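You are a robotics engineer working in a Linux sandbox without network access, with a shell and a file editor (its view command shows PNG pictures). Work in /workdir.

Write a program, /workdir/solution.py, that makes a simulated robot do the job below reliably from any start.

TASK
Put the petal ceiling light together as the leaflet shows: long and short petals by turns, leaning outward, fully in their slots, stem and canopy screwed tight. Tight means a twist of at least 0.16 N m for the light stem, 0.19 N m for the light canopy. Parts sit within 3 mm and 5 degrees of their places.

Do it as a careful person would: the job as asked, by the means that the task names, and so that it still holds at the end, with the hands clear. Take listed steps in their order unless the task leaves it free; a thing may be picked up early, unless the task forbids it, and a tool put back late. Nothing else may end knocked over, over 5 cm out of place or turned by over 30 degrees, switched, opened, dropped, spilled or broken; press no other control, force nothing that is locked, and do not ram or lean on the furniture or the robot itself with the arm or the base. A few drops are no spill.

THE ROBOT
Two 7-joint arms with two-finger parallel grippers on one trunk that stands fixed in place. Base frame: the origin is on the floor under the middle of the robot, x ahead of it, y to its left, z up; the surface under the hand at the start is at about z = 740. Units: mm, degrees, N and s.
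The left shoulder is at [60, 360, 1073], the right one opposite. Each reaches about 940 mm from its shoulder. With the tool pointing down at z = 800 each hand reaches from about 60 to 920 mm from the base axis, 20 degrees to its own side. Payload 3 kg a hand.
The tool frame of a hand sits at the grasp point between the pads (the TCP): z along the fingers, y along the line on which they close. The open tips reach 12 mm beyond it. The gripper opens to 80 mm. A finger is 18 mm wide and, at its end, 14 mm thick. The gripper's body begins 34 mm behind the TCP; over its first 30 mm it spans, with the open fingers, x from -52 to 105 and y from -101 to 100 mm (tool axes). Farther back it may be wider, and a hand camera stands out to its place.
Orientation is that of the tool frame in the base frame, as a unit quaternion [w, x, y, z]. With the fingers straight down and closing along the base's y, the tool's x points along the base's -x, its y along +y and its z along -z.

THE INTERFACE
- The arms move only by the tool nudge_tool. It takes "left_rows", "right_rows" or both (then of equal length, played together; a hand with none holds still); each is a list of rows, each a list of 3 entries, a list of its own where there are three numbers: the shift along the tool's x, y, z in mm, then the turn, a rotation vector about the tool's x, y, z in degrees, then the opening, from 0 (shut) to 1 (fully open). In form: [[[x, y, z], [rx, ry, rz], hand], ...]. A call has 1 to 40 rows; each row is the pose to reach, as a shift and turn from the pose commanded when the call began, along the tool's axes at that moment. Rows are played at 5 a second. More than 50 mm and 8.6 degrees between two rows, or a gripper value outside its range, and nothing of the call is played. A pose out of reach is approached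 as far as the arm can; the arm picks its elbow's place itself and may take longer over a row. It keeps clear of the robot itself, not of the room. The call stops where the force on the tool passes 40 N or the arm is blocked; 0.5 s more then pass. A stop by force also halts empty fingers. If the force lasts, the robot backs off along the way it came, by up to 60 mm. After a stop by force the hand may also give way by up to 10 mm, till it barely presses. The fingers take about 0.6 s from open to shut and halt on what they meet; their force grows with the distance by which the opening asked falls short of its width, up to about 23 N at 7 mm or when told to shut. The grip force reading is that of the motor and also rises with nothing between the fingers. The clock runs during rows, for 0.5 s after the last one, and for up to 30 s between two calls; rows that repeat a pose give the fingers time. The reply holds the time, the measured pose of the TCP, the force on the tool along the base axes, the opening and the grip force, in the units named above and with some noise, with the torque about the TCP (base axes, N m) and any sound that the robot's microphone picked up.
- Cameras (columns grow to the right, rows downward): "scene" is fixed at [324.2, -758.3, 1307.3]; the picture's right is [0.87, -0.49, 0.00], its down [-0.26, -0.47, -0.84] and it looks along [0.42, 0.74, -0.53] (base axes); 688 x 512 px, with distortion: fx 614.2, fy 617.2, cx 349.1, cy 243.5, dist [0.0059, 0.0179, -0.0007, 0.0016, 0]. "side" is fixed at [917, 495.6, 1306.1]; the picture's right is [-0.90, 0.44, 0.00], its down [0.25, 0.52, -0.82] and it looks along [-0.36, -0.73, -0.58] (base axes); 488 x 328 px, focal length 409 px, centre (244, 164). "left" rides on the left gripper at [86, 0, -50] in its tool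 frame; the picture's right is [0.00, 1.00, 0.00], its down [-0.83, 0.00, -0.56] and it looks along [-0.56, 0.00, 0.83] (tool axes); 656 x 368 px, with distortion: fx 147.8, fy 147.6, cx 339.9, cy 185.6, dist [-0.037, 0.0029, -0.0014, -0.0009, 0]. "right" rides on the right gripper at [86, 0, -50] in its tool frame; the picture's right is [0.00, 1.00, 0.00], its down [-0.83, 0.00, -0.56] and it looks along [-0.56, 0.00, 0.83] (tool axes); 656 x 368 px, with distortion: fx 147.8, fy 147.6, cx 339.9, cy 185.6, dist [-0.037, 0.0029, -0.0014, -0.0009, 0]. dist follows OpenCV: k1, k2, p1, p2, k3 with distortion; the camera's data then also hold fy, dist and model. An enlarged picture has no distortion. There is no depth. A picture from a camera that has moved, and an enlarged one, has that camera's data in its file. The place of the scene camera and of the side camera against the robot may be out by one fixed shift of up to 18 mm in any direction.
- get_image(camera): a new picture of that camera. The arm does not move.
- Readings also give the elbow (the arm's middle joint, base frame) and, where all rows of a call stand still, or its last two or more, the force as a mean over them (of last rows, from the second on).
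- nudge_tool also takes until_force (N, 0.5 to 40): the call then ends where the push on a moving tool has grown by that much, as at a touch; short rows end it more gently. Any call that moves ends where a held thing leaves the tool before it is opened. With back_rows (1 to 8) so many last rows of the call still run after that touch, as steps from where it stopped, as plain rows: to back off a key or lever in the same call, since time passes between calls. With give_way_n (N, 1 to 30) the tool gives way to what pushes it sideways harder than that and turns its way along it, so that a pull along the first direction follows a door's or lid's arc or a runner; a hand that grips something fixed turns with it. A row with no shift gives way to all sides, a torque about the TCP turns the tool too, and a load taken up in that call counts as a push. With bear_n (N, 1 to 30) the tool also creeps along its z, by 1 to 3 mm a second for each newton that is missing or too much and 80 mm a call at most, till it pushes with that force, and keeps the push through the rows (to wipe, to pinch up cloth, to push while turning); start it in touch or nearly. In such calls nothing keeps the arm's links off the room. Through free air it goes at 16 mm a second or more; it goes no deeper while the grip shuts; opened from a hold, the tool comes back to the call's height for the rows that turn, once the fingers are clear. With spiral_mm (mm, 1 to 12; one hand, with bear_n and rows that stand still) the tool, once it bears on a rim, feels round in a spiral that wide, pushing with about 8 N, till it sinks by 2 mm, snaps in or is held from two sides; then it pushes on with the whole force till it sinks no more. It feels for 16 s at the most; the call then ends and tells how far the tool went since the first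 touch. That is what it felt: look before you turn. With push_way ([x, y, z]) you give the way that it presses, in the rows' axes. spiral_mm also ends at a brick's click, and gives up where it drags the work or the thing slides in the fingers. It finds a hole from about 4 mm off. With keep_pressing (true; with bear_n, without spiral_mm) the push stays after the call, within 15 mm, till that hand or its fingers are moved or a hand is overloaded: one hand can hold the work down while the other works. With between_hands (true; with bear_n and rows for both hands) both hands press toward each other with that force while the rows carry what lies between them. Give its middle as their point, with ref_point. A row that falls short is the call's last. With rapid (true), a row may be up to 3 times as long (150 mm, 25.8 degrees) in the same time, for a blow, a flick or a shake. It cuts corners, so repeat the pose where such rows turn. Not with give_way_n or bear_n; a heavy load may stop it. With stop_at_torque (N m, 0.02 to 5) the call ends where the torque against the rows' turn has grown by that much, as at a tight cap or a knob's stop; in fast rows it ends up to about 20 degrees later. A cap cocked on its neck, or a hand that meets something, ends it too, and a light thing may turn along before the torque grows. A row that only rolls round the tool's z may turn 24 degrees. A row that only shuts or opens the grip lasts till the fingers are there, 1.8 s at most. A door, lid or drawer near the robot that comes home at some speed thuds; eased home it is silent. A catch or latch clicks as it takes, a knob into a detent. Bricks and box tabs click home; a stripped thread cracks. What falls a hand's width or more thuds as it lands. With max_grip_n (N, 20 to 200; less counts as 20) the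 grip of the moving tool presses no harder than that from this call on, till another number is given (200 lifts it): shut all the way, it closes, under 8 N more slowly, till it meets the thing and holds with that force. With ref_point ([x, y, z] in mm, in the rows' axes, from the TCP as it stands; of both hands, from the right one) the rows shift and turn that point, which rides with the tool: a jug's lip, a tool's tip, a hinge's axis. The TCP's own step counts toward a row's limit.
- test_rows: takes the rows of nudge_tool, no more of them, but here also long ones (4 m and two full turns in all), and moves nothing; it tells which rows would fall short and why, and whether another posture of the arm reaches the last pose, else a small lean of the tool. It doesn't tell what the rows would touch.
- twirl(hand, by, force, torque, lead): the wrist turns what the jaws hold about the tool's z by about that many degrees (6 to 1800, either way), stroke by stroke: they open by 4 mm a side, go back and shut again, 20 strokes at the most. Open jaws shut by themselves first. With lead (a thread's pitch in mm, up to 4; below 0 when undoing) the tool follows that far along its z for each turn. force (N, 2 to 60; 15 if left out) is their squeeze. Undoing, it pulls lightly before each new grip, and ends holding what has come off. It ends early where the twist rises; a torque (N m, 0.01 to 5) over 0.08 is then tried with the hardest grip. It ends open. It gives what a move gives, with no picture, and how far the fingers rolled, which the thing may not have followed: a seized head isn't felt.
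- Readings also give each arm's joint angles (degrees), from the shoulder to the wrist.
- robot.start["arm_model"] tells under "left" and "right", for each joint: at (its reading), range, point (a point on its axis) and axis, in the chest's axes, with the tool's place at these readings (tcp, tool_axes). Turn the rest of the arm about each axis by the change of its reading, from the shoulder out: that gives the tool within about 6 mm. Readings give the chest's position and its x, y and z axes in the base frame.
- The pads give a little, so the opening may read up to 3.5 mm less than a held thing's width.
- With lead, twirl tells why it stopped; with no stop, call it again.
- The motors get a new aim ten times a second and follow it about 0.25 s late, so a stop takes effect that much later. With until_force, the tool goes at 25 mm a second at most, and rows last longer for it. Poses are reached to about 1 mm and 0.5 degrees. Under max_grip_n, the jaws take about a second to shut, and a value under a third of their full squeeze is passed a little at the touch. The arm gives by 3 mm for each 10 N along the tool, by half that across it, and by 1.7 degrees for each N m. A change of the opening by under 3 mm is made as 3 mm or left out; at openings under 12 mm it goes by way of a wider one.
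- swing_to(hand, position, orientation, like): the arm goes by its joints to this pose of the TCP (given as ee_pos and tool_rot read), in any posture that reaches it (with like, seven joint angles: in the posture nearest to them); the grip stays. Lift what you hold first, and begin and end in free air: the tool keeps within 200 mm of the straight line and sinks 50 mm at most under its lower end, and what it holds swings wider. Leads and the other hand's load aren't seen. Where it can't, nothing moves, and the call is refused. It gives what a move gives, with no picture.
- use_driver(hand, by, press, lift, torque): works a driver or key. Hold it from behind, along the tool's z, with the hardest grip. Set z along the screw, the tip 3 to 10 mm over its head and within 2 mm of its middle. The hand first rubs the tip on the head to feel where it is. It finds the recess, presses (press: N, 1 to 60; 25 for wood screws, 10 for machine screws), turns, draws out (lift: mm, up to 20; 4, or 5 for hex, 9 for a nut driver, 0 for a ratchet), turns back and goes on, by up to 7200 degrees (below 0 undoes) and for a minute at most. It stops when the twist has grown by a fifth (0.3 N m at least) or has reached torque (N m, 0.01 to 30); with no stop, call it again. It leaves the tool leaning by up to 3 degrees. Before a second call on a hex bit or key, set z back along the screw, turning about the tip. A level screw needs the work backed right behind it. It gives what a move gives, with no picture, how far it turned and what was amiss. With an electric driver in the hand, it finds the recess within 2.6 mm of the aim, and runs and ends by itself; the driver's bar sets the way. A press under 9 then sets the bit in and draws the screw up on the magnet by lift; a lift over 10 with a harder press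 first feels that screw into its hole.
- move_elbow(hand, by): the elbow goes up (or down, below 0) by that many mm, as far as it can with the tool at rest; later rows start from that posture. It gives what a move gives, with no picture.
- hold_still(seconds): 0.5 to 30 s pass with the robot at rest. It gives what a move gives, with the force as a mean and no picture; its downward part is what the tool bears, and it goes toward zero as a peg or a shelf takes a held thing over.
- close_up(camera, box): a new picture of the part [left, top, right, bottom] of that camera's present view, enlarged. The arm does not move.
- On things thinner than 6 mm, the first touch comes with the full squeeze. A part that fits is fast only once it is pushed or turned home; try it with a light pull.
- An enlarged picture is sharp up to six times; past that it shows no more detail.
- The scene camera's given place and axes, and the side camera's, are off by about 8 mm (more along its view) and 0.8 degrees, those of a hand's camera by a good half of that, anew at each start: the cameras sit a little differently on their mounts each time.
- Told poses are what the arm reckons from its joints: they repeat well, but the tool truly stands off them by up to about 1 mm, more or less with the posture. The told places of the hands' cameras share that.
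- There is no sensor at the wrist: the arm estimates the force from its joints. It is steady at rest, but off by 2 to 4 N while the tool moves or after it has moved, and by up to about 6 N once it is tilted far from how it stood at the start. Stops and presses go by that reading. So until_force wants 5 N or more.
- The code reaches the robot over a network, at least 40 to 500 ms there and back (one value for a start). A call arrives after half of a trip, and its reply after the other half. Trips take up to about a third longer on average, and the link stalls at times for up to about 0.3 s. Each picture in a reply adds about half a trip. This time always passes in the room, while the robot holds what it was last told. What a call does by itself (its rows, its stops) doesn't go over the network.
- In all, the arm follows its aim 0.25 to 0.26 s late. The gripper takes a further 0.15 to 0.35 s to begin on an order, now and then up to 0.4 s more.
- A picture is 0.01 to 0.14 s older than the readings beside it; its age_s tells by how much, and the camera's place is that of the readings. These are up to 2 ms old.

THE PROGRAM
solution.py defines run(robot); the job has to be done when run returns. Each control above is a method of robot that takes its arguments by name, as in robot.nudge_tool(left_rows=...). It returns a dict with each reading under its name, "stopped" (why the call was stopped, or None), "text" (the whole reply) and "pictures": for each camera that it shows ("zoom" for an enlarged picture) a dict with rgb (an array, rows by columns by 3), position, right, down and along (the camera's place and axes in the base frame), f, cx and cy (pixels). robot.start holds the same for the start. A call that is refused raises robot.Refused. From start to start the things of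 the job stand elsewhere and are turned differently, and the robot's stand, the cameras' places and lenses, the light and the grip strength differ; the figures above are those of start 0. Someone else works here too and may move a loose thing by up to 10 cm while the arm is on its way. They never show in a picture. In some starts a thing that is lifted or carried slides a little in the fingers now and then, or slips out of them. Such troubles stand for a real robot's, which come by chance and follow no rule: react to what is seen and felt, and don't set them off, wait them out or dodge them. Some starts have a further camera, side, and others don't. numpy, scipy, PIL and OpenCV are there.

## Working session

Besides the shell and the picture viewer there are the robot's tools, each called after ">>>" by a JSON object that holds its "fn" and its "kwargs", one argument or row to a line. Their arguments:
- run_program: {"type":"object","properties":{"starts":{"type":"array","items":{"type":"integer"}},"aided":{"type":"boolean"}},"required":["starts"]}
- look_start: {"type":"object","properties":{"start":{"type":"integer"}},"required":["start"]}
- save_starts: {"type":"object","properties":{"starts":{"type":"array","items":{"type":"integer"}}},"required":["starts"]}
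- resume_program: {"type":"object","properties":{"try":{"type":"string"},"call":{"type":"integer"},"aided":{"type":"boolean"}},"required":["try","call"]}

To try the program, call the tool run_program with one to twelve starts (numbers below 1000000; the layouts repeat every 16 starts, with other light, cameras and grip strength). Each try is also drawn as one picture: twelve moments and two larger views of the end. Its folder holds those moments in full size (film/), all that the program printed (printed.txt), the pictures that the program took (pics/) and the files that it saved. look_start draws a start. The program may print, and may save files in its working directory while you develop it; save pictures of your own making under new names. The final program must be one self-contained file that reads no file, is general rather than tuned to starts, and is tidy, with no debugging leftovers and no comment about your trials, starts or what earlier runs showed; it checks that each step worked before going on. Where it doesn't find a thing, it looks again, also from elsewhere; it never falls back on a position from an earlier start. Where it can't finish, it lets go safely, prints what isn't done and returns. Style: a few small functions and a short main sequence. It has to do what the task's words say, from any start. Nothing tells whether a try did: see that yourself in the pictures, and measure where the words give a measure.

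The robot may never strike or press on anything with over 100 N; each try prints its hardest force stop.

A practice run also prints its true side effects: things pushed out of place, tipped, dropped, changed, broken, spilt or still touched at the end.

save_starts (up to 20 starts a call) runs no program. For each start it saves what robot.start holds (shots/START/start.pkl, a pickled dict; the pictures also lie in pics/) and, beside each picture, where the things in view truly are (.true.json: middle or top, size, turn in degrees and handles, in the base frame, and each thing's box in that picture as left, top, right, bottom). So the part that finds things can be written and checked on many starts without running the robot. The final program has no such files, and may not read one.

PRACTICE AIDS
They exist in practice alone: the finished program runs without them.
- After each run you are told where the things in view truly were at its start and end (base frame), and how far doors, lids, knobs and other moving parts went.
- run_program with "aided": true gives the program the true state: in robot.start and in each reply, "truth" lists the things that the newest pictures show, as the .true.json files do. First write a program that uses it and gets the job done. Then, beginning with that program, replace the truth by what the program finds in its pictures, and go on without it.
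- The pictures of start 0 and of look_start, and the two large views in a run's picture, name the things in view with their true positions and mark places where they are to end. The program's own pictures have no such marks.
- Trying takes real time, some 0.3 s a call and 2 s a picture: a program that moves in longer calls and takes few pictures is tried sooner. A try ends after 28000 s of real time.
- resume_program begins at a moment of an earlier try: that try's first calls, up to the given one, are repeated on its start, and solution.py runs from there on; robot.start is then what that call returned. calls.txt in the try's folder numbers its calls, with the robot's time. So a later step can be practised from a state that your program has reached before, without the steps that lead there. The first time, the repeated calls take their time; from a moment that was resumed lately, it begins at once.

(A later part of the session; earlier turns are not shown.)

```bash
cd /workdir && cat src/35_looking.py src/15_search.py
```

```text
# ---------------------------------------------------------------- looking

STANDING = [shift(z=height) for height in (0, 8, 22)]
# Shape, how many there are, the height up to which it is searched for, and how it may stand.
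SOUGHT = [(HUB, 1, 40, spins(6, 36)), (RACK, 2, 35, spins(6, 180)), (BOARD, 1, 20, spins(6, 180)),
          (LEAFLET, 2, 25, [shift(-15)]), (RING, 1, 70, STANDING), (STEM, 1, 160, STANDING),
          (CANOPY, 1, 70, STANDING), (SHORT, 5, 135, None), (LONG, 5, 170, None)]


def survey(cell):
    """Pictures of the whole table from both hands, each time from somewhat other places."""
    views, offset = [], np.array([(0, 0, 0), (-25, 60, 10), (-10, -60, -15)][cell.surveys % 3])
    cell.surveys += 1
    for arm, lanes in zip(cell.arms, ((-480, -300, -120), (380, 210, 40))):
        arm.other.park()
        stations, own = [(330, 1100, -20, 170), (500, 1100, -15, 170), (650, 1075, 0, 145)], []
        for y in lanes:
            for x, z, pitch, row in stations:
                arm.travel(shift(*offset + (x, y, z)) @ downward(0, pitch) @ shift(*-arm.mount[:3, 3]))
                own.append(arm.picture([170, row - 97, 510, row + 97]))
            stations.reverse()
        arm.camera.learn_table_colour(own)
        views += own
    return views


def over_hub(cell, arm, height, yaw):
    """A pose within reach that looks down on the hub, turned by about a yaw from the line of the arm."""
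    x, y = cell.hub.pose[:2, 3] - arm.kinematics.points[0, :2]
    changes = np.array(list(itertools.product(range(-90, 91, 30), range(-60, 61, 15), (0, -15, 15))))
    middle = shift(*cell.hub.pose[:2, 3], TABLE + height) @ turn(z=np.degrees(np.arctan2(y, x)))
    tools = np.array([middle @ shift(out) @ downward(arm.side * yaw + by, pitch) for out, by, pitch in changes])
    strain, joints = arm.strain(tools)
    tight = arm.room(cell.obstacles(arm), tools, joints) < 10
    return tools[np.argmin(strain / 2 + length(changes / (40, 30, 15)) + 100 * tight)]


def learn_camera(cell, arm, survey_views):
    """Find how the camera sits on its mount, by turning the hand over the hub."""
    hub, views, yaws = cell.hub, [], [90, 0, -90, -180]
    arm.other.park()
    for height in (250, 145):
        for yaw in yaws:
            arm.travel(over_hub(cell, arm, height, yaw))
            views.append(arm.picture_of(hub, 18))
        yaws.reverse()
    views += best_views([view for view in survey_views if view.camera is arm.camera], HUB, hub.pose, 4)
    where = calibrate(arm.camera, hub.pose, views, (12, 12, 9, 7, 5, 4, 3, 2))
    where, _ = best_fit(HUB, [where @ change for change in look_alikes(HUB)], views[3:6], UPRIGHT)
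    where = calibrate(arm.camera, where, views, (2, 1, 0.6, 0.6))
    if fit(HUB, where, views[:8], (1,), UPRIGHT)[1] < 0.6:
        arm.camera.offset = np.eye(4)
        raise Lost("the hub is not where it was seen")
    cell.put(hub, where)
    arm.camera.learnt = True


def find_hub(cell, views):
    """Search each camera's views apart, as the cameras may not agree yet."""
    _, _, height, stances = SOUGHT[0]
    for arm in cell.arms:
        own = [view for view in views if view.camera is arm.camera]
        for where in search(HUB, own, 1, height, stances):
            yield fit(HUB, where, best_views(own, HUB, where, 6), (2,), UPRIGHT)[1], where


def still_there(cell, thing, views):
    views = best_views(views, thing.shape, thing.pose, 6)
    where, support = cell.refit(thing, views, leeway=FREE if thing.shape in PARTS else standing(thing.shape))
    if thing.seat is None and thing.shape is not HUB:
        thing.pose = right_way_up(thing.shape, where)
    if thing.shape in PETALS:
        return support > 0.45 and fill(thing.shape, where, views) > 1
    return support > 0.45 or thing.seat is not None


def take_stock(cell):
    """Look over the whole table and bring all that is known of it up to date."""
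    views = survey(cell)
    if not all(arm.camera.learnt for arm in cell.arms):
        cell.things = [Thing(HUB, where) for _, where in sorted(find_hub(cell, views), key=lambda pair: pair[0])[-1:]]
        for arm in reversed(cell.arms):
            learn_camera(cell, arm, views)
    identify(cell, views)


def identify(cell, views):
    """Forget what is no longer where it was, and search for what is missing."""
    cell.things = [thing for thing in cell.things if still_there(cell, thing, views)]
    if not cell.of(HUB):
        cell.things = [thing for thing in cell.things if thing.seat is None]
    for shape, count, height, stances in SOUGHT:
        for seat in free_seats(cell, shape)[:2 * count] if shape in PARTS and cell.of(HUB) else []:
            thing = Thing(shape, cell.hub.pose @ seat)
            known = any(apart(shape, thing.pose, other.pose) < 8 for other in cell.of(shape))
            if len(cell.of(shape)) < count and not known and still_there(cell, thing, views):
                cell.things += [thing] * (seat_under(cell, thing, 12) is not None)
        for ways in [stances] + [None] * (shape in ROUND):
            if len(cell.of(shape)) < count:
                alike = [solid for solid in cell.solids() if look_the_same(solid[0], shape)]
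                open_views = [view.among(cell.solids()).without(alike) for view in views]
                found = search(shape, open_views, count - len(cell.of(shape)), height, ways)
                cell.things += [Thing(shape, right_way_up(shape, where)) for where in found]
    cell.clutter = find_clutter(views, cell.solids())


def look_the_same(one, other):
    colours = {one.colour, other.colour}
    return len(colours) == 1 or colours in ({"canopy", "brass"}, {"canopy", "white"})


def views_of(cell, arm, thing, count=2, margin=15):
    """Pictures of a thing from well different sides."""
    middle, sights, views = moved(thing.pose, thing.shape.middle), [], []
    back = shift(z=-90 - 0.8 * thing.shape.radius)
    tools = np.array([shift(*middle + (0, 0, rise)) @ downward(yaw, pitch) @ back
                      for yaw in range(0, 360, 15) for pitch in (-20, 0, 15, 30) for rise in (0, 60)])
    strain, joints = arm.strain(tools)
    room = cell.obstacles(arm).room_for(arm.kinematics, joints, tools, arm.gap)
    eyes = (tools @ arm.mount)[:, :3, 3]
    lines = middle + np.linspace(0.15, 0.8, 12)[:, None] * (eyes - middle)[:, None]
    blocked = ramp(cell.obstacles(arm, but=thing).room_at(lines), 20, 5)
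    cost = np.where(room > 15, strain + 2 * blocked + length(eyes - middle) / 100, np.inf)
    for _ in range(count):
        alike = sum(5 * ramp(unit(eyes - middle) @ sight, 0.7, 1) for sight in sights)
        best = np.argmin(cost + alike + length(joints - arm.joints) / 150)
        if np.isinf(cost[best]):
            raise Trouble(f"the {thing.shape.name} cannot be looked at")
        arm.travel(tools[best])
        sights.append(unit(eyes[best] - middle))
        views.append(arm.picture_of(thing, margin))
    return views


def right_way_up(shape, where):
    """The ring is alike at both ends, and the stem cannot stand on its stud."""
    if where[:3, 2] @ (-0.3, 0, 1) < {RING: 0, STEM: -0.6}.get(shape, -np.inf):
        return where @ shift(z=RING_HEIGHT if shape is RING else STEM_HEIGHT - STUD) @ turn(x=180)
    return where


def locate(cell, thing, views):
    """Bring a thing's pose up to date."""
    where, support = cell.refit(thing, views, look_alikes(thing.shape))
    if support < 0.45:
        raise Lost(f"the {thing.shape.name} is not where it was")
    thing.pose = right_way_up(thing.shape, where)


def confirm(cell, arm, thing, views):
    """Take a last look at a thing before touching it."""
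    last, before = arm.picture_of(thing), thing.pose
    where, support = cell.refit(thing, [last], leeway=ONE_EYED, enough=0.5)
    in_sight = last.among(cell.solids(but=thing)).shows(moved(before, thing.shape.probe)).mean() > 0.3
    if in_sight and (support < 0.3 or shifted(thing.shape, before, where) > 6):
        raise Lost(f"the {thing.shape.name} has been moved")
    where, support = cell.refit(thing, views + [last], enough=0.6)
    if support < 0.4 or shifted(thing.shape, before, where) > 6:
        raise Lost(f"the {thing.shape.name} lies otherwise than was thought")
    thing.pose = where


def locate_hub(cell, arm, views=()):
    """Bring the hub's pose up to date. Once its slots are filled, the petals tell how it is turned."""
    hub, petals = cell.hub, cell.mounted(SHORT) + cell.mounted(LONG)
    views, leeway = [arm.picture_of(hub, 8), *views], LEVEL
    if len(petals) == len(SLOTS):
        wide = [arm.picture_of(hub, 70).among([solid for solid in cell.solids() if solid[0] in SCREWED])]
        changes = [hub.pose @ turn(z=angle) @ inverse(hub.pose) for angle in np.arange(-24, 12, 0.5)]
        change = max(changes, key=lambda change: sum(fill(each.shape, change @ each.pose, wide) for each in petals))
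        cell.put(hub, change @ hub.pose)
        leeway = LEVEL[:5] + (0.001,)
    where, support = cell.refit(hub, views, leeway=leeway)
    if support < 0.4:
        raise Lost("the hub is not where it was")
    cell.put(hub, where)


SLIDES = [(0, 0, 0, 0, 9, 0), (0, 0, 0, 12, 0, 0), (0, 0, 7, 0, 0, 0), (0, 0, 0, 0, 0, 15), (0, 0, 0, 0, 20, 0),
          (0, 0, 0, 26, 0, 0), (0, 0, 0, 0, 32, 0), (0, 0, 0, 0, 45, 0)]


def look_at_held(cell, arm, views=None):
    """Find how the thing sits in the hand, also when it has slid or turned there; tells whether it was seen."""
    if arm.gap < 0.6:
        arm.lose()
    thing, leeway = arm.held, FREE if views else ONE_EYED
    where, support = cell.refit(thing, views or [arm.picture_of(thing, 10)], leeway=leeway)
    if support < 0.62:
        slides = [untwist(sign * np.array(slide)) for slide in SLIDES for sign in (1, -1)]
        changes = [inverse(arm.grip) @ slide @ arm.grip for slide in slides]
        views = views or [arm.picture_of(thing, 45)]
        slid, slid_support = cell.refit(thing, views, changes, leeway, 0.7)
        before, after = (sum(len(outline(view, thing.shape, at)[0]) for view in views) for at in (thing.pose, slid))
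        if slid_support > max(0.55, support + 0.15) and after > 0.6 * before and fill(thing.shape, slid, views) > 0.1:
            where, support = slid, slid_support
    if support > 0.42:
        arm.hold(where)
    return support > 0.42


# ---------------------------------------------------------------- searching the table

class Votes:
    """For each cell over the table, up to a height, the share of the views that show a colour there."""

    def __init__(self, views, images, height, cell=4.0):
        low = self.low = np.array([TABLE_EDGE, -700, TABLE + 2])
        self.cell = cell
        size = np.ceil(((1040, 780, TABLE + height) - low) / cell).astype(int) + 1
        total, self.count = np.zeros((2, size[2], size[0], size[1]), np.float32)
        rows, columns = np.ogrid[:size[0], :size[1]]
        for view, image in zip(views, images):
            lens = pose(axes=[[view.focal, 0, view.centre[0]], [0, view.focal, view.centre[1]], [0, 0, 1]])
            layers = np.dstack([image / 255, 1 - view.nearness]).astype(np.float32)
            for level in range(size[2]):
                plane = [[0, cell, low[0]], [cell, 0, low[1]], [0, 0, low[2] + level * cell], [0, 0, 1]]
                warp = (lens @ inverse(view.pose))[:3] @ plane
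                seen = cv2.warpPerspective(layers, warp, (size[1], size[0]), flags=cv2.WARP_INVERSE_MAP)
                depth = (warp[2, 0] * columns + warp[2, 2]).astype(np.float32) + np.float32(warp[2, 1] * rows)
                shown = ((1 - seen[..., 1]) * (depth - cell) < 1) & (depth > 20)
                total[level] += seen[..., 0] * shown
                self.count[level] += shown
        self.count = np.moveaxis(self.count, 0, 2)
        self.share = np.ascontiguousarray((np.moveaxis(total, 0, 2) + 0.15) / (self.count + 0.4))
        self.share[[0, -1]] = self.share[:, [0, -1]] = self.share[..., -1] = 0

    def places(self, cells):
        return np.argwhere(cells) * self.cell + self.low

    def mean_at(self, poses, points, share):
        """The mean share at the points of a body, for many poses of it."""
        cells = (moved(poses.astype(np.float32), np.float32(points)) - np.float32(self.low)) / self.cell + 0.5
        index = np.ravel_multi_index(np.moveaxis(cells.astype(np.int32), -1, 0), share.shape, mode="clip")
        return (share.ravel()[index] * (cells[..., 2] > -1)).mean(-1)


def spread_out(points, count):
    """So many of the points, as far from each other as may be."""
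    chosen, distance = [], length(points - points.mean(0))
    for _ in range(count):
        chosen.append(points[distance.argmax()])
        distance = np.minimum(distance if len(chosen) > 1 else np.inf, length(points - chosen[-1]))
    return np.array(chosen)


def many_poses(places, rotations):
    out = np.tile(np.eye(4), (len(places), 1, 1))
    out[:, :3, 3], out[:, :3, :3] = places, rotations.as_matrix()
    return out


def probes(shape, height):
    """Points on the shape and points just off its sharp edges, up to a height."""
    points, _, one, other = np.swapaxes(shape.edges, 0, 1)
    around = (points + 8 * unit(one + other))[((one * other).sum(1) < 0.7) & (points[:, 2] < height)]
    around[:, 2] = np.maximum(around[:, 2], shape.skin[:, 2].min())
    return spread_out(shape.skin[shape.skin[:, 2] < height], 70), spread_out(around, 50)


def local_best(poses, scores, centre, count):
    """Which poses are among the `count` best in their neighbourhood, best first."""
    order = np.argsort(-scores)
    cells = np.floor(moved(poses[order], centre[None])[:, 0, :2] / 40) @ (1, 1000)
    rank = np.tril(cells[:, None] == cells, -1).sum(1)
    return order[(rank < count) & (scores[order] > 0.1)]


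def likely_poses(shape, votes, stances):
    """Poses at which the shape fills cells of its colour and ends where they end, best first.

    `stances` are the ways it may stand on the table; with none it may lie any way.
    """
    inside, around = probes(shape, (votes.share.shape[2] - 3) * votes.cell if stances else np.inf)
    seeds, centre = thinned(votes.places(votes.share > 0.65), 14), inside.mean(0)
    if stances:
        seeds, stances = thinned(seeds * (1, 1, 0), 14) + TABLE * UP, np.array(stances)
        spread = np.array([8, 8, 0, 0, 0, 4 * (len(stances) > 3)])
    else:
        anchor = shape.skin[length(shape.skin - centre).argmin()]
        stances = many_poses(np.zeros((1200, 3)), Rotation.random(1200, random_state=0)) @ shift(*-anchor)
        spread = np.array([6, 6, 6, 12, 12, 12])
    if len(seeds) == 0:
        return []
    random = np.random.default_rng(0)
    seeds = random.permutation(seeds)[:2000]
    blurred = ndimage.gaussian_filter(ndimage.maximum_filter(votes.share, 3), 1)
    scores = np.array([votes.mean_at(shift(*seed) @ stances, inside[:20], blurred) for seed in seeds])
    poses = np.array([shift(*seed) @ stances[k] for seed, row in zip(seeds, scores) for k in np.argsort(-row)[:2]])
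    for size in np.geomspace(1, 0.15, 12):
        steps = random.normal(size=(20, 6)) * spread * size * (np.arange(20) > 0)[:, None]
        steps = many_poses(steps[:, :3], Rotation.from_rotvec(steps[:, 3:], degrees=True))
        trials = poses[:, None] @ (shift(*centre) @ steps @ shift(*-centre))
        scores = votes.mean_at(trials, inside, votes.share) - 0.6 * votes.mean_at(trials, around, votes.share)
        poses = trials[np.arange(len(trials)), scores.argmax(1)]
        poses = poses[local_best(poses, scores.max(1), centre, 8 + 30 * size ** 2)]
    return list(poses)


def apart(shape, one, other):
    """How far two poses of a shape differ, on average over its skin."""
    points = shape.skin[::max(1, len(shape.skin) // 100)]
    return cKDTree(moved(one, shape.skin)).query(moved(other, points))[0].mean()


def shifted(shape, one, other):
    """How far the points of a shape go from one pose to another, on average."""
    return length(moved(one, shape.probe) - moved(other, shape.probe)).mean()


def best_views(views, shape, where, count):
    points = moved(where, shape.skin[::10])
    worth = [view.shows(points).mean() * view.focal / length(points - view.pose[:3, 3]).mean() for view in views]
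    return [views[k] for k in np.argsort(worth)[::-1][:count] if worth[k] > 0]


def fill(shape, where, views):
    """How much of the shape shows in its own colour, counted in whole views."""
    points = moved(where, shape.skin[::max(1, len(shape.skin) // 150)])
    return sum(np.mean(view.at(view.colour(shape.colour), view.project(points)) / 255 * view.shows(points))
               for view in views)


def look_alikes(shape):
    """Changes of a pose that leave much of the outline as it was."""
    if shape is HUB:
        return [turn(z=angle) for angle in range(0, 36, 9)]
    if shape is LEAFLET:
        return [shift(y=step) for step in sorted(range(-224, 225, 14), key=abs)]
    if shape not in PETALS:
        tilts = [turn(*angle * spin[:3, 0]) for angle in (40, 90) for spin in spins(45)] + [turn(x=180)]
        return [shift(z=step) for step in (0, -8, 8)] + [
            shift(*shape.middle) @ tilt @ shift(*-shape.middle) for tilt in tilts if shape in ROUND]
    middle = shape.skin.mean(0)
    chord, *others = np.linalg.svd(shape.skin - middle, full_matrices=False)[2]
    turns = [chord * angle for angle in (0, 180, 35, -35, 145, -145, 70, -70, 110, -110)]
    turns += [axis * 180 for axis in others]
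    return [shift(*middle) @ turn(*by) @ shift(*-middle) for by in turns]


def standing(shape):
    """The leeway of a thing that stands on the table. Pictures tell little about the height of a leaflet."""
    return LEVEL if shape is LEAFLET else UPRIGHT


def fit_likeliest(shape, poses, views, leeway):
    """Fit the first pose and its rivals at that place; gives the result and the poses elsewhere."""
    middles = moved(np.array(poses), shape.middle[None])[:, 0]
    near, rivals = length(middles - middles[0]) < 0.5 * shape.radius, []
    for where in itertools.compress(poses, near):
        if len(rivals) < 5 and all(apart(shape, where, rival) > 2.5 for rival in rivals):
            rivals.append(where)
    views = best_views(views, shape, poses[0], 6)
    where, support = best_fit(shape, rivals, views, leeway)
    where, support = best_fit(shape, [where @ change for change in look_alikes(shape)], views, leeway)
    return where, support, list(itertools.compress(poses, ~near))


def search(shape, views, count, height, stances=None):
    """Up to `count` poses of a shape below a height. Each find is blanked out, so that it counts once."""
    found, doubtful, before = [], [], -1

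    def shows(where):
        return (moved(where, shape.vertices)[:, 2].min() > TABLE - 9 and
                fill(shape, where, best_views(views, shape, where, 5)) > min(1, (80 / shape.radius) ** 2))

    while before < len(found) < count:
        before = len(found)
        poses = likely_poses(shape, Votes(views, [view.colour(shape.colour) for view in views], height), stances)
        for _ in range(count - before + 3):
            if poses and len(found) < count:
                where, support, poses = fit_likeliest(shape, poses, views, standing(shape) if stances else FREE)
                if support > 0.55 and shows(where):
                    found.append(where)
                    views = [view.without([(shape, where)]) for view in views]
                    poses = list(filter(shows, poses))
                elif support > 0.35:
                    doubtful.append((support, where))
    for _, where in sorted(doubtful, key=lambda pair: -pair[0]):
        if len(found) < count and shows(where):
            found.append(where)
            views = [view.without([(shape, where)]) for view in views]
    return found


def as_expected(view, solids):
    """A view with the known things blanked out, but for the parts that show as they should.

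    Also gives how much each pixel shows such a part or the bare table.
    """
    parts = [(shape, where) for shape, where in solids if shape in PETALS + (RACK, HUB)]
    shown = np.zeros_like(view.colour("table"))
    for shape, where in parts:
        shown = np.maximum(shown, view.silhouette(shape, where) * view.colour(shape.colour))
    out = view.without(solids)
    out.nearness = np.where(shown > 128, view.among(solids).nearness, out.nearness)
    return out, np.maximum(shown, view.colour("table"))


def find_clutter(views, solids):
    """Points on whatever stands on the table besides the known things."""
    views, expected = zip(*(as_expected(view, solids) for view in views))
    votes = Votes(views, [255 - image for image in expected], 200, cell=5)
    filled = (votes.share > 0.8) & (votes.count >= 2)
    filled[..., 0] = filled[..., 1]
    borne = np.logical_and.accumulate(ndimage.maximum_filter(filled, (5, 5, 1)), axis=2)
    filled = ndimage.binary_opening(filled & borne, np.ones((2, 2, 1)))
    filled = np.logical_or.accumulate(filled[..., ::-1], axis=2)[..., ::-1]
    return votes.places(filled & ~ndimage.binary_erosion(filled, iterations=4, border_value=1))


def carved(clutter, view, solids):
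    """The points of clutter that a view does not see through."""
    view, expected = as_expected(view, solids)
    return clutter[~view.shows(clutter) | (view.at(cv2.blur(expected, (7, 7)), view.project(clutter)) < 235)]
```

```bash
cd /workdir && cat src/30_arm.py src/40_grasps.py
```

```text
# ---------------------------------------------------------------- the arms

class Arm:
    """One arm with its camera. `grip` is the pose of the held thing in the tool frame."""

    def __init__(self, cell, name):
        start = cell.readings
        self.cell, self.name, self.side = cell, name, 1 if name == "left" else -1
        chest = pose(start["chest position"], np.transpose(start["chest axes"]))
        self.kinematics = Kinematics(start["arm_model"][name], chest)
        self.camera, self.lens = Camera(name), start["pictures"][name]
        self.mount = inverse(self.tool) @ told_pose(self.lens)
        self.rest = shift(310, 570 * self.side, 1090) @ downward()
        self.skin_at_rest = arm_skin(self.kinematics, self.kinematics.solve(self.rest)[0][0], self.rest, 80)
        self.opening, self.held, self.grip, self.shunned = 80.0, None, None, []

    @property
    def tool(self):
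        w, x, y, z = self.cell.readings[self.name + "_tool_rot"]
        return pose(self.cell.readings[self.name + "_ee_pos"], Rotation.from_quat([x, y, z, w]).as_matrix())

    @property
    def joints(self):
        return np.array(self.cell.readings[self.name + "_joint angles"])

    @property
    def gap(self):
        return self.cell.readings[self.name + "_finger_gap"]

    @property
    def is_shut(self):
        return self.opening == 0

    @property
    def other(self):
        return next(arm for arm in self.cell.arms if arm is not self)

    def hold(self, where):
        """Note that the held thing is at this pose now."""
        self.held.pose, self.grip = where, inverse(self.tool) @ where

    def take(self, thing):
        self.held = thing
        self.hold(thing.pose)

    def play(self, steps, **options):
        """Play rows of shifts and turns; gives why they were stopped, if they were."""
        rows = [[list(map(float, step[:3])), list(map(float, step[3:])), self.opening / 80] for step in steps]
        stopped = self.cell.call("nudge_tool", **{self.name + "_rows": rows}, **options)["stopped"]
        if stopped and self.held and "left the tool" in stopped:
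            self.lose()
        return stopped

    def lose(self):
        thing, self.held = self.held, None
        raise Lost(f"the {thing.shape.name} is not in the {self.name} hand")

    def set_opening(self, opening):
        self.opening = min(float(opening), 80.0)
        self.play(np.zeros((2, 6)))

    def follow(self, tools):
        """Go through poses that are a row apart; tells whether the arm could."""
        for part in (tools[first:first + 20] for first in range(0, len(tools), 20)):
            stopped = self.play([twist(inverse(self.tool) @ tool) for tool in part])
            if stopped:
                raise Lost(f"the {self.name} arm was stopped: {stopped}")
            if self.off(part[-1]) > 10:
                return False
        return True

    def off(self, goal):
        """How far the tool is from a pose; a degree counts as three millimetres."""
        way = twist(inverse(self.tool) @ goal)
        return max(length(way[:3]), 3 * length(way[3:]))

    def fall_short(self, goal):
        self.shunned.append(goal)
        raise Trouble(f"the {self.name} arm falls short")

    def move(self, goal, step=15.0, within=1.5):
        """Go straight to a pose nearby."""
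        for _ in range(3):
            way = twist(inverse(self.tool) @ goal)
            if length(way[3:]) > 25:
                raise Trouble(f"the {self.name} hand would have to turn too far in a tight spot")
            if max(length(way[:3]), length(way[3:])) < within:
                return
            self.follow([self.tool @ untwist(part) for part in parts_of(way, step)])
        if self.off(goal) > 5:
            self.fall_short(goal)

    def touch(self, goal, force=6.0, step=1.5):
        """Go slowly towards a pose till something is met twice in one place; gives the way that is left."""
        for _ in range(4):
            before = self.tool
            stopped = self.play(parts_of(twist(inverse(before) @ goal), step), until_force=force)
            if not stopped or length(self.tool[:3, 3] - before[:3, 3]) < 1:
                break
        return length(self.tool[:3, 3] - goal[:3, 3])

    def back_off(self, distance):
        self.move(self.tool @ shift(z=-distance))

    def raised(self, tool, height):
        """A pose brought up to a height, and a little nearer to the shoulder."""
        rise = height - tool[2, 3]
        inwards = unit((self.kinematics.points[0] - tool[:3, 3]) * (1, 1, 0))
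        return shift(*rise * (UP + 0.3 * inwards * (length(tool[:2, 3]) > 550))) @ tool

    def way_through(self, stops):
        """Postures and poses, a row apart, that lead through the stops by even joint motion."""
        corners, reached = self.kinematics.solve([self.tool] + stops)
        if not reached[1:].all():
            return [], []
        corners[0, 6] -= 360 * round((corners[0, 6] - self.joints[6]) / 360)
        joints = np.vstack([np.linspace(a, b, 400) for a, b in zip(corners, corners[1:])])
        tools = self.kinematics.forward(joints)[0]
        off = twist(inverse(tools[0]) @ self.tool)
        tools[:400] = tools[:400] @ [untwist(off * part) for part in np.linspace(1, 0, 400)]
        changes = np.diff(tools, axis=0)
        turns = np.degrees(np.linalg.norm(changes[:, :3, :3], axis=(1, 2)) / 2 ** 0.5)
        rows = np.cumsum(np.maximum(length(changes[:, :3, 3]) / 22, turns / 5.5))
        chosen = np.searchsorted(rows, np.linspace(0, rows[-1], int(rows[-1]) + 2))
        return joints[chosen], np.concatenate([tools[chosen[:-1]], [stops[-1]]])

    def room(self, obstacles, tools, joints=None, gap=None):
        """How far the arm and what it holds are from the nearest obstacle, for many poses."""
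        joints, reached = self.kinematics.solve(tools) if joints is None else (joints, True)
        room = obstacles.room_for(self.kinematics, joints, tools, self.gap if gap is None else gap)
        if self.held:
            room = np.minimum(room, obstacles.room_at(moved(tools @ self.grip, self.held.shape.probe)))
        return np.where(reached, room, -np.inf)

    def way_out(self, obstacles, tool):
        """The pose with the most room that can be reached from a tight spot by a straight shift."""
        ways = np.array([UP] + [moved(spin @ turn(y=lean), UP) for lean in (30, 60, 85) for spin in spins(30)])
        spans = np.array([0, 8, 16, 28, 42, 60, 80, 105, 130])
        tools = np.array([[shift(*span * way) @ tool for span in spans] for way in ways])
        rooms = np.array([self.room(obstacles, line) for line in tools]).clip(-20)
        worst = np.minimum(np.minimum.accumulate(rooms, axis=1), min(rooms[0, 0], 8))
        worth = rooms + 3 * worst + 17 * np.minimum(worst, 2.5) + np.outer(0.04 * ways[:, 2] - 0.02, spans)
        return tools.reshape(-1, 4, 4)[worth.argmax()]

    def route(self, goal):
        """A clear way to a pose: over the things, and first out of tight spots, if need be."""
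        obstacles, first, last = self.cell.obstacles(self, but=self.held), [self.tool], [goal]
        for widening, wanted in ((0.15, 16), (0.1, 16), (0.03, 10), (0, 4)):
            for height in (0, 860, 930, 1000, 1070, 1140):
                over = [self.raised(end, height) for end in (first[-1], last[0]) if end[2, 3] < height]
                joints, tools = self.way_through(first[1:] + over + last)
                if len(tools):
                    room = self.room(obstacles, tools, joints)
                    near = np.min([room[k] + widening * length(tools[:, :3, 3] - tools[k, :3, 3]) for k in (0, -1)], 0)
                    if (room >= np.minimum(near, wanted) - 1.5).all() and room[-1] > 2:
                        return tools[1:]
            first, last = first + [self.way_out(obstacles, first[-1])], [self.way_out(obstacles, last[0])] + last
        self.shunned.append(goal)
        self.move(first[1], step=8)
        raise Lost(f"the {self.name} arm has no clear way")

    def keep_elbow_up(self):
        """The elbow creeps outward as the arm goes to and fro, but the routes count on its usual place."""
        usual = self.kinematics.forward(self.kinematics.solve(self.tool)[0])[1][0, 3]
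        if usual[2] - self.cell.readings[self.name + "_elbow"][2] > 10:
            with contextlib.suppress(Trouble):
                self.cell.call("move_elbow", hand=self.name, by=150)

    def follow_route(self, goal):
        """Tells whether the arm could go all the way."""
        tools = self.route(goal)
        for part in np.array_split(tools, len(tools) // 14 + 1):
            if not self.follow(part):
                return False
            self.keep_elbow_up()
        return True

    def unwind(self):
        """Go up into free air and take the usual posture there."""
        self.follow_route(shift(520, 400 * self.side, 1170) @ downward())
        if self.tool[2, 3] > 1080:
            readings, like = self.cell.readings, self.kinematics.solve(self.tool)[0][0].tolist()
            with contextlib.suppress(Trouble):
                self.cell.call("swing_to", hand=self.name, position=readings[self.name + "_ee_pos"],
                               orientation=readings[self.name + "_tool_rot"], like=like)

    def travel(self, goal):
        """Go to a pose by a clear way. A shoulder that has turned over would soon be at a joint's end."""
        if abs(self.joints[[0, 2]]).max() > 110 or not self.follow_route(goal):
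            self.unwind()
            if not self.follow_route(goal):
                self.fall_short(goal)
        self.move(goal, within=3)

    def park(self):
        if length(self.tool[:3, 3] - self.rest[:3, 3]) > 10:
            self.travel(self.rest)

    def picture(self, box):
        reply = self.cell.call("close_up", camera=self.name, box=[int(edge) for edge in box])
        own = hand_solids(self.tool, self.gap)[:3]
        return View(self.camera, reply["pictures"]["zoom"]).among(own + hand_solids(self.other.tool, self.other.gap))

    def picture_of(self, thing, margin=12.0):
        """An enlarged picture of a thing with a margin of so many mm."""
        points = moved(thing.pose, thing.shape.probe)[:, None] + margin * np.r_[np.eye(3), -np.eye(3)]
        seen = moved(inverse(self.tool @ self.mount @ self.camera.offset), points.reshape(-1, 3))
        slopes = np.clip(seen[:, :2] / np.maximum(seen[:, 2:], 10), -1.3, 1.3)
        pixels = slopes * (1 + self.lens["dist"][0] * (slopes ** 2).sum(1, keepdims=True)) * self.lens["f"]
        pixels += (self.lens["cx"], self.lens["cy"])
        size = np.array(self.lens["rgb"].shape[1::-1])
        middle, half = (pixels.min(0) + pixels.max(0)) / 2, np.maximum(np.ptp(pixels, axis=0) / 2, 35)
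        return self.picture([*np.clip(middle - half, 0, size - 40), *np.clip(middle + half, 40, size)])

    def strain(self, tools):
        """How awkward poses are for this arm, endless where out of reach, and the postures for them.

        Poses like those that have given trouble count as awkward too.
        """
        joints, reached = self.kinematics.solve(tools)
        spare = np.minimum(joints - self.kinematics.low, self.kinematics.high - joints)
        stretched = ramp(joints[:, 3], 76, 42)
        strain = ramp(spare, 25, 0).sum(1) + stretched + (length(joints[:, :6] - Kinematics.REST) / 130) ** 2
        for tool in self.shunned:
            alike = (tools[..., :3, :3] * tool[:3, :3]).sum((-1, -2))
            strain += 5 * ramp(length(tools[..., :3, 3] - tool[:3, 3]), 110, 40) * ramp(alike, 2.2, 2.8)
        return np.where(reached, strain, np.inf), joints


def parts_of(way, step):
    """A shift and turn in growing parts, no more than a step apart."""
    count = int(max(length(way[:3]) / step, length(way[3:]) / 5)) + 1
    return np.outer(np.linspace(0, 1, min(count, 40) + 1)[1:], way)


# ---------------------------------------------------------------- what is on the table

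class Thing:
    """A thing with its pose; `seat` is its place on the hub once it has been seen to sit there."""

    def __init__(self, shape, where):
        self.shape, self.pose, self.seat = shape, where, None
        self.tried, self.attempts = [], collections.Counter()

    def misgivings(self, places):
        """The cost of touching it again at places where that has been tried before."""
        return 3.0 * (length(places[:, None] - np.reshape(self.tried, (-1, 3))) < 15).sum(1)

    def solids(self):
        return [(shape, self.pose) for shape in [self.shape] + {HUB: [POST], LEAFLET: [FOOT]}.get(self.shape, [])]


class Cell:
    """The robot, its latest readings and what is known of the table."""

    def __init__(self, robot):
        self.robot, self.readings = robot, dict(robot.start)
        self.things, self.clutter, self.surveys = [], np.zeros((0, 3)), 0
        self.arms = [Arm(self, name) for name in HANDS]

    def call(self, control, **arguments):
        try:
            reply = getattr(self.robot, control)(**arguments)
        except self.robot.Refused as refusal:
            raise Trouble(f"{control} was refused: {refusal}") from refusal
        self.readings.update(reply)
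        for arm in self.arms:
            if arm.held:
                arm.held.pose = arm.tool @ arm.grip
        return reply

    def of(self, shape):
        return [thing for thing in self.things if thing.shape is shape]

    def mounted(self, shape=None):
        return [thing for thing in self.things if thing.seat is not None and shape in (None, thing.shape)]

    @property
    def hub(self):
        if not self.of(HUB):
            raise Trouble("the hub is not to be seen")
        return self.of(HUB)[0]

    def put(self, thing, where):
        """Note a thing's new pose; what sits on the hub goes along with it."""
        change = where @ inverse(thing.pose)
        for each in [thing] + (self.mounted() if thing.shape is HUB else []):
            each.pose = change @ each.pose

    def solids(self, but=None):
        return [solid for thing in self.things for solid in thing.solids() if thing is not but or solid[0] is POST]

    def obstacles(self, arm=None, but=None, more=()):
        """The arms' bases, all that is on the table, and the other arm if an arm is named."""
        bases = [(ARM_BASE, shift(*each.kinematics.points[0, :2])) for each in self.arms]
        points = [skin_of(self.solids(but) + bases), self.clutter, *more]
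        if arm:
            points.append(arm_skin(arm.other.kinematics, arm.other.joints, arm.other.tool, arm.other.gap))
        return Obstacles(np.vstack(points))

    def refit(self, thing, views, changes=(np.eye(4),), leeway=FREE, enough=SURE):
        """A thing's pose and its support in views, starting from changes of its known pose."""
        views = [view.among(self.solids(but=thing)) for view in views]
        return best_fit(thing.shape, [thing.pose @ change for change in changes], views, leeway, enough)


# ---------------------------------------------------------------- grasps and seats

Grasp = collections.namedtuple("Grasp", "tool width opening cost final")
Grasp.__doc__ = "A tool pose in a part's frame; `final` grasps are those with which the part can be mounted."
# Where a hand looks from as it comes in to take a part from the other.
COMING_IN = [shift(0, 35, -115), shift(0, -35, -115), shift(z=-45), shift(z=-22)]


def grasps_about(shape, frame, width, cost, depths, leans=((0, 0),), extras=(12,), angles=range(0, 360, 15),
                 final=False):
    """Grasps that close along the y of a frame, coming from the given angles round it.

    A lean is a roll and a yaw by which the fingers stand askew to the faces that they meet.
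    """
    for angle, flip, depth in itertools.product(angles, (0, 180), depths):
        square = frame @ turn(y=angle) @ turn(z=flip)
        if hand_room(square @ shift(z=-depth), width + 3, shape.skin, 1) > 0:
            for (roll, yaw), extra in itertools.product(leans, extras):
                lowest = depth + abs(roll) * width / 115
                if lowest < 10.6:
                    odd = ramp(lowest, 5, 10) + abs(roll) / 25 + abs(yaw) / 12 + abs(extra - extras[0]) / 15
                    tool = square @ turn(x=roll) @ turn(z=yaw) @ shift(z=-depth)
                    yield Grasp(tool, width, width + extra, cost + odd + final * abs(angle) / 60, final)


def on_spine(shape, along):
    """The middle and the width of a petal, so many facets from the root of its tab."""
    x, z, width = (np.interp(along, range(len(row)), row) for row in shape.spine.T)
    return np.array([x, 0, z]), width


def petal_grasps(shape):
    spine = [on_spine(shape, along)[0] for along in range(len(shape.spine))]
    widest, tab = shape.spine[:, 2].argmax(), shift(z=-11.5)
    askew = list(itertools.product((0, -10, 10, -20, 20), (0, -12, 12, -24, 24)))
    rolled = [(roll, 0) for roll in range(-30, 31, 15)]
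    yield from grasps_about(shape, tab, TAB_WIDTH, 0.6 * (shape is LONG), (2, 5, 7.5, 9.5), askew, (12, 8, 5))
    for along in (0, -0.33, -0.67, -1, -1.5, -2, -2.5, 0.4):
        place, width = on_spine(shape, widest + along)
        width = min(width + 1.5, shape.spine[widest, 2])
        yield from grasps_about(shape, shift(*place), width, 0.3 + 0.6 * abs(along), (2, 5, 8), askew[:15],
                                (12, 7, 4), range(60, 331, 15))
    yield from grasps_about(shape, tab @ turn(z=90), 3, 0.3, (2, 5), rolled, (17,))
    for a, b in zip(spine[2:-1], spine[3:]):
        yield from grasps_about(shape, tool_pose((a + b) / 2, a - b, np.cross(a - b, (0, 1, 0))), 2, 0.3, (0, 6),
                                rolled, (18,), (60, 75, 90, 105, 120, 240, 255, 270, 285, 300))
    a, b = spine[-2:]
    tip = tool_pose(b + unit(a - b) * (length(a - b) - 8), a - b, np.cross(a - b, (0, 1, 0)))
    yield from grasps_about(shape, tip, 2, 0, (3,), extras=(20,), angles=range(-45, 46, 15), final=True)


def round_grasps(shape):
    """Grasps across a round part. From far off its axis, it cannot be stood up without the other hand."""
    width = 2 * shape.vertices[:, 0].max()
    top, *lower = {RING: (22, 15, 8), STEM: (118, 60, 12), CANOPY: (28,)}[shape]
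    for height in (top, *lower):
        frame, cost = shift(z=height) @ turn(y=180), 1 + (shape is STEM and height != top)
        yield from grasps_about(shape, frame, width, cost, (1, 6, 8), extras=(14, 8), angles=range(-45, 46, 15))
        yield from grasps_about(shape, frame, width, 6 - cost, (1, 6), extras=(14, 8), angles=range(60, 301, 15))
    yield from grasps_about(shape, shift(z=top) @ turn(y=180), width, 0, (1,), extras=(14, 8),
                            angles=(0,) if shape in SCREWED else range(-30, 31, 10), final=True)


@functools.cache
def grasps_of(shape):
    return sorted(petal_grasps(shape) if shape in PETALS else round_grasps(shape), key=lambda grasp: grasp.cost)


def free_seats(cell, shape):
    """The poses on the hub that a part may take next; short and long petals go by turns."""
    if shape not in PETALS:
        return [spin @ shift(z=SEAT_HEIGHT[shape]) for spin in spins(15)]
    seats = [slot @ shift(z=TAB_LENGTH - ENTRY[shape]) for slot in SLOTS]
    taken = {k: thing.shape for k, seat in enumerate(seats)
             for thing in cell.mounted() if np.allclose(thing.seat, seat)}
    return [seat for k, seat in enumerate(seats)
            if k not in taken and all(((k - j) % 2 == 0) == (other is shape) for j, other in taken.items())]


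def seat_costs(cell, arm, thing, holds):
    """How hard it is to bring a part to each free seat, for each tool pose in the part's frame.

    The camera should look steeply at a petal's slot, and the petal should not hang over loose parts.
    """
    seats = cell.hub.pose @ np.array(free_seats(cell, thing.shape))
    tools = (seats @ np.array(holds)[:, None]).reshape(-1, 4, 4)
    strain, joints = arm.strain(tools)
    strain = np.maximum(strain, arm.strain(shift(z=ENTRY[thing.shape] + HOVER) @ tools)[0])
    gap = 22 if thing.shape in PETALS else 2 * thing.shape.vertices[:, 0].max() + 12
    obstacles, reached = cell.obstacles(but=thing, more=[arm.other.skin_at_rest]), np.isfinite(strain)
    if reached.any():
        room = np.minimum(*(obstacles.room_for(arm.kinematics, joints[reached], shift(z=up) @ tools[reached], gap)
                            for up in (0, ENTRY[thing.shape] + HOVER)))
        strain[reached] += np.where(room > 2, ramp(room, 10, 2), np.inf)
    sights = unit((tools @ arm.mount)[:, :3, 3].reshape(len(holds), -1, 3) - (seats @ (0, 0, -TAB_LENGTH, 1))[:, :3])
    costs = strain.reshape(len(holds), len(seats))
    if thing.shape in PETALS:
        costs += 3 * ramp(sights[..., 2], 0.82, 0.55)
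        blade = thing.shape.probe[thing.shape.probe[:, 2] > 25]
        costs += np.where(obstacles.room_at(moved(seats, blade)) > 3, 0, np.inf)
        for other in cell.of(thing.shape):
            if other.seat is None and other is not thing:
                costs += 2 * ramp(length((seats @ (50, 0, 0, 1) - other.pose @ (30, 0, 35, 1))[:, :2]), 150, 60)
    return costs


def final_grasps(cell, arm, thing):
    """The grasps with which an arm could mount a part, with the cost of that added."""
    grasps = [grasp for grasp in grasps_of(thing.shape) if grasp.final]
    costs = seat_costs(cell, arm, thing, [grasp.tool for grasp in grasps]).min(1)
    return [grasp._replace(cost=grasp.cost + cost) for grasp, cost in zip(grasps, costs) if np.isfinite(cost)]


def beside(shape, hold, gap, grasps, spare=4.5):
    """Those of the grasps that a hand can come in for while the other holds the part and then draws back."""
    fingers = [(finger, where @ shift(z=-back)) for finger, where in hand_solids(hold, gap + 14) for back in (0, 40)]
    points = np.vstack([moved(where, part.probe) for part, where in fingers])
    points = points[length(points - shape.middle) < 300]
    way_in = [np.eye(4), shift(z=-100)] + COMING_IN[::-1]
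    return (grasp for grasp in grasps if hold[:3, 2] @ grasp.tool[:3, 2] < 0.6 and
            all(hand_room(grasp.tool @ step, grasp.opening, points, spare + 1) > spare and
                hand_room(grasp.tool @ step, grasp.opening, shape.skin, 5) > 4.5 for step in way_in))


class Grasper:
    """Chooses how an arm can take a thing. With `askew`, the grasps that are not final are turned a little."""

    def __init__(self, cell, arm, thing, askew=None):
        self.arm, self.thing, self.obstacles = arm, thing, cell.obstacles(but=thing)
        self.onward = final_grasps(cell, arm.other, thing)
        self.grasps = [grasp if askew is None else grasp._replace(tool=grasp.tool @ askew, cost=grasp.cost + 0.5)
                       for grasp in grasps_of(thing.shape) if not grasp.final] + final_grasps(cell, arm, thing)
        if thing.shape not in PETALS:
            self.grasps = [grasp._replace(tool=spin @ grasp.tool) for spin in spins(10) for grasp in self.grasps]
        self.tools, _, self.openings, costs, final = map(np.array, zip(*self.grasps))
        self.costs = costs + 4 * ~final
        self.blocks_other_hand = functools.cache(self.blocks_other_hand)

    def blocks_other_hand(self, k):
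        grasp, shape = self.grasps[k], self.thing.shape
        if grasp.final or shape not in PETALS or not self.onward:
            return False
        return not any(beside(shape, grasp.tool, grasp.width, self.onward, 6))

    def best(self, where, limit=np.inf):
        """The cheapest grasp on the thing at a pose, with its cost; None if there is none under the limit."""
        arm, obstacles, best = self.arm, self.obstacles, (limit, None)
        sinking, places = self.tools[:, :3, 2] @ where[2, :3], moved(where, self.tools[:, :3, 3])
        costs = self.costs + 5 * (1 + sinking) + self.thing.misgivings(places)
        order = ((sinking < -0.35) & (costs < limit)).nonzero()[0]
        points = np.vstack([obstacles.near(where[:3, 3], 380), moved(where, self.thing.shape.skin)])
        for batch in np.split(order[np.argsort(costs[order])], 300 * np.arange(1, 12) ** 2):
            batch = batch[costs[batch] < best[0]]
            for back in (0, APPROACH / 2):
                batch = batch[obstacles.roughly_free(where @ self.tools[batch] @ shift(z=-back), self.openings[batch])]
            for part in np.split(batch, range(200, len(batch), 200)):
                tools = where @ self.tools[part[costs[part] < best[0]]]
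                for cost, k, tool in sorted(zip(costs[part[:len(tools)]] + self.strain(tools), part, tools)):
                    if cost < best[0]:
                        cost += self.added_cost(k, tool, points, best[0] - cost)
                        best = min(best, (cost, self.grasps[k]), key=lambda option: option[0])
        return best

    def strain(self, tools):
        if len(tools) == 0:
            return np.zeros(0)
        strain, joints = self.arm.strain(tools)
        strain[self.obstacles.room_at(arm_balls(self.arm.kinematics, joints), ARM_RADIUS + 5) < ARM_RADIUS] = np.inf
        return np.maximum(strain, self.arm.strain(tools @ shift(z=-APPROACH))[0])

    def added_cost(self, k, tool, points, limit):
        """What it costs that a grasp is a tight fit, or leaves no room for the other hand."""
        room = 25
        for back, spare in ((0, 0), (APPROACH / 4, 0), (APPROACH / 2, 0), (APPROACH, 3)):
            room = min(room, hand_room(tool @ shift(z=-back), self.openings[k], points, 8) - spare)
            if room <= 1 or 2 * ramp(room, 5, 1) >= limit:
                return np.inf
        return 2 * ramp(room, 5, 1) + 3 * self.blocks_other_hand(k)


def best_grasp(cell, arm, thing):
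    return Grasper(cell, arm, thing).best(thing.pose)


def very_best_grasp(cell, arm, thing):
    """Where the best of the listed grasps on a petal is awkward, those in between them are tried too."""
    best = best_grasp(cell, arm, thing)
    for angles in itertools.product((-3, 3), (-5, 5), (-4, 4)):
        if thing.shape in PETALS and best[0] > AWKWARD:
            option = Grasper(cell, arm, thing, turn(*angles)).best(thing.pose, best[0])
            best = option if option[1] else best
    return best
```

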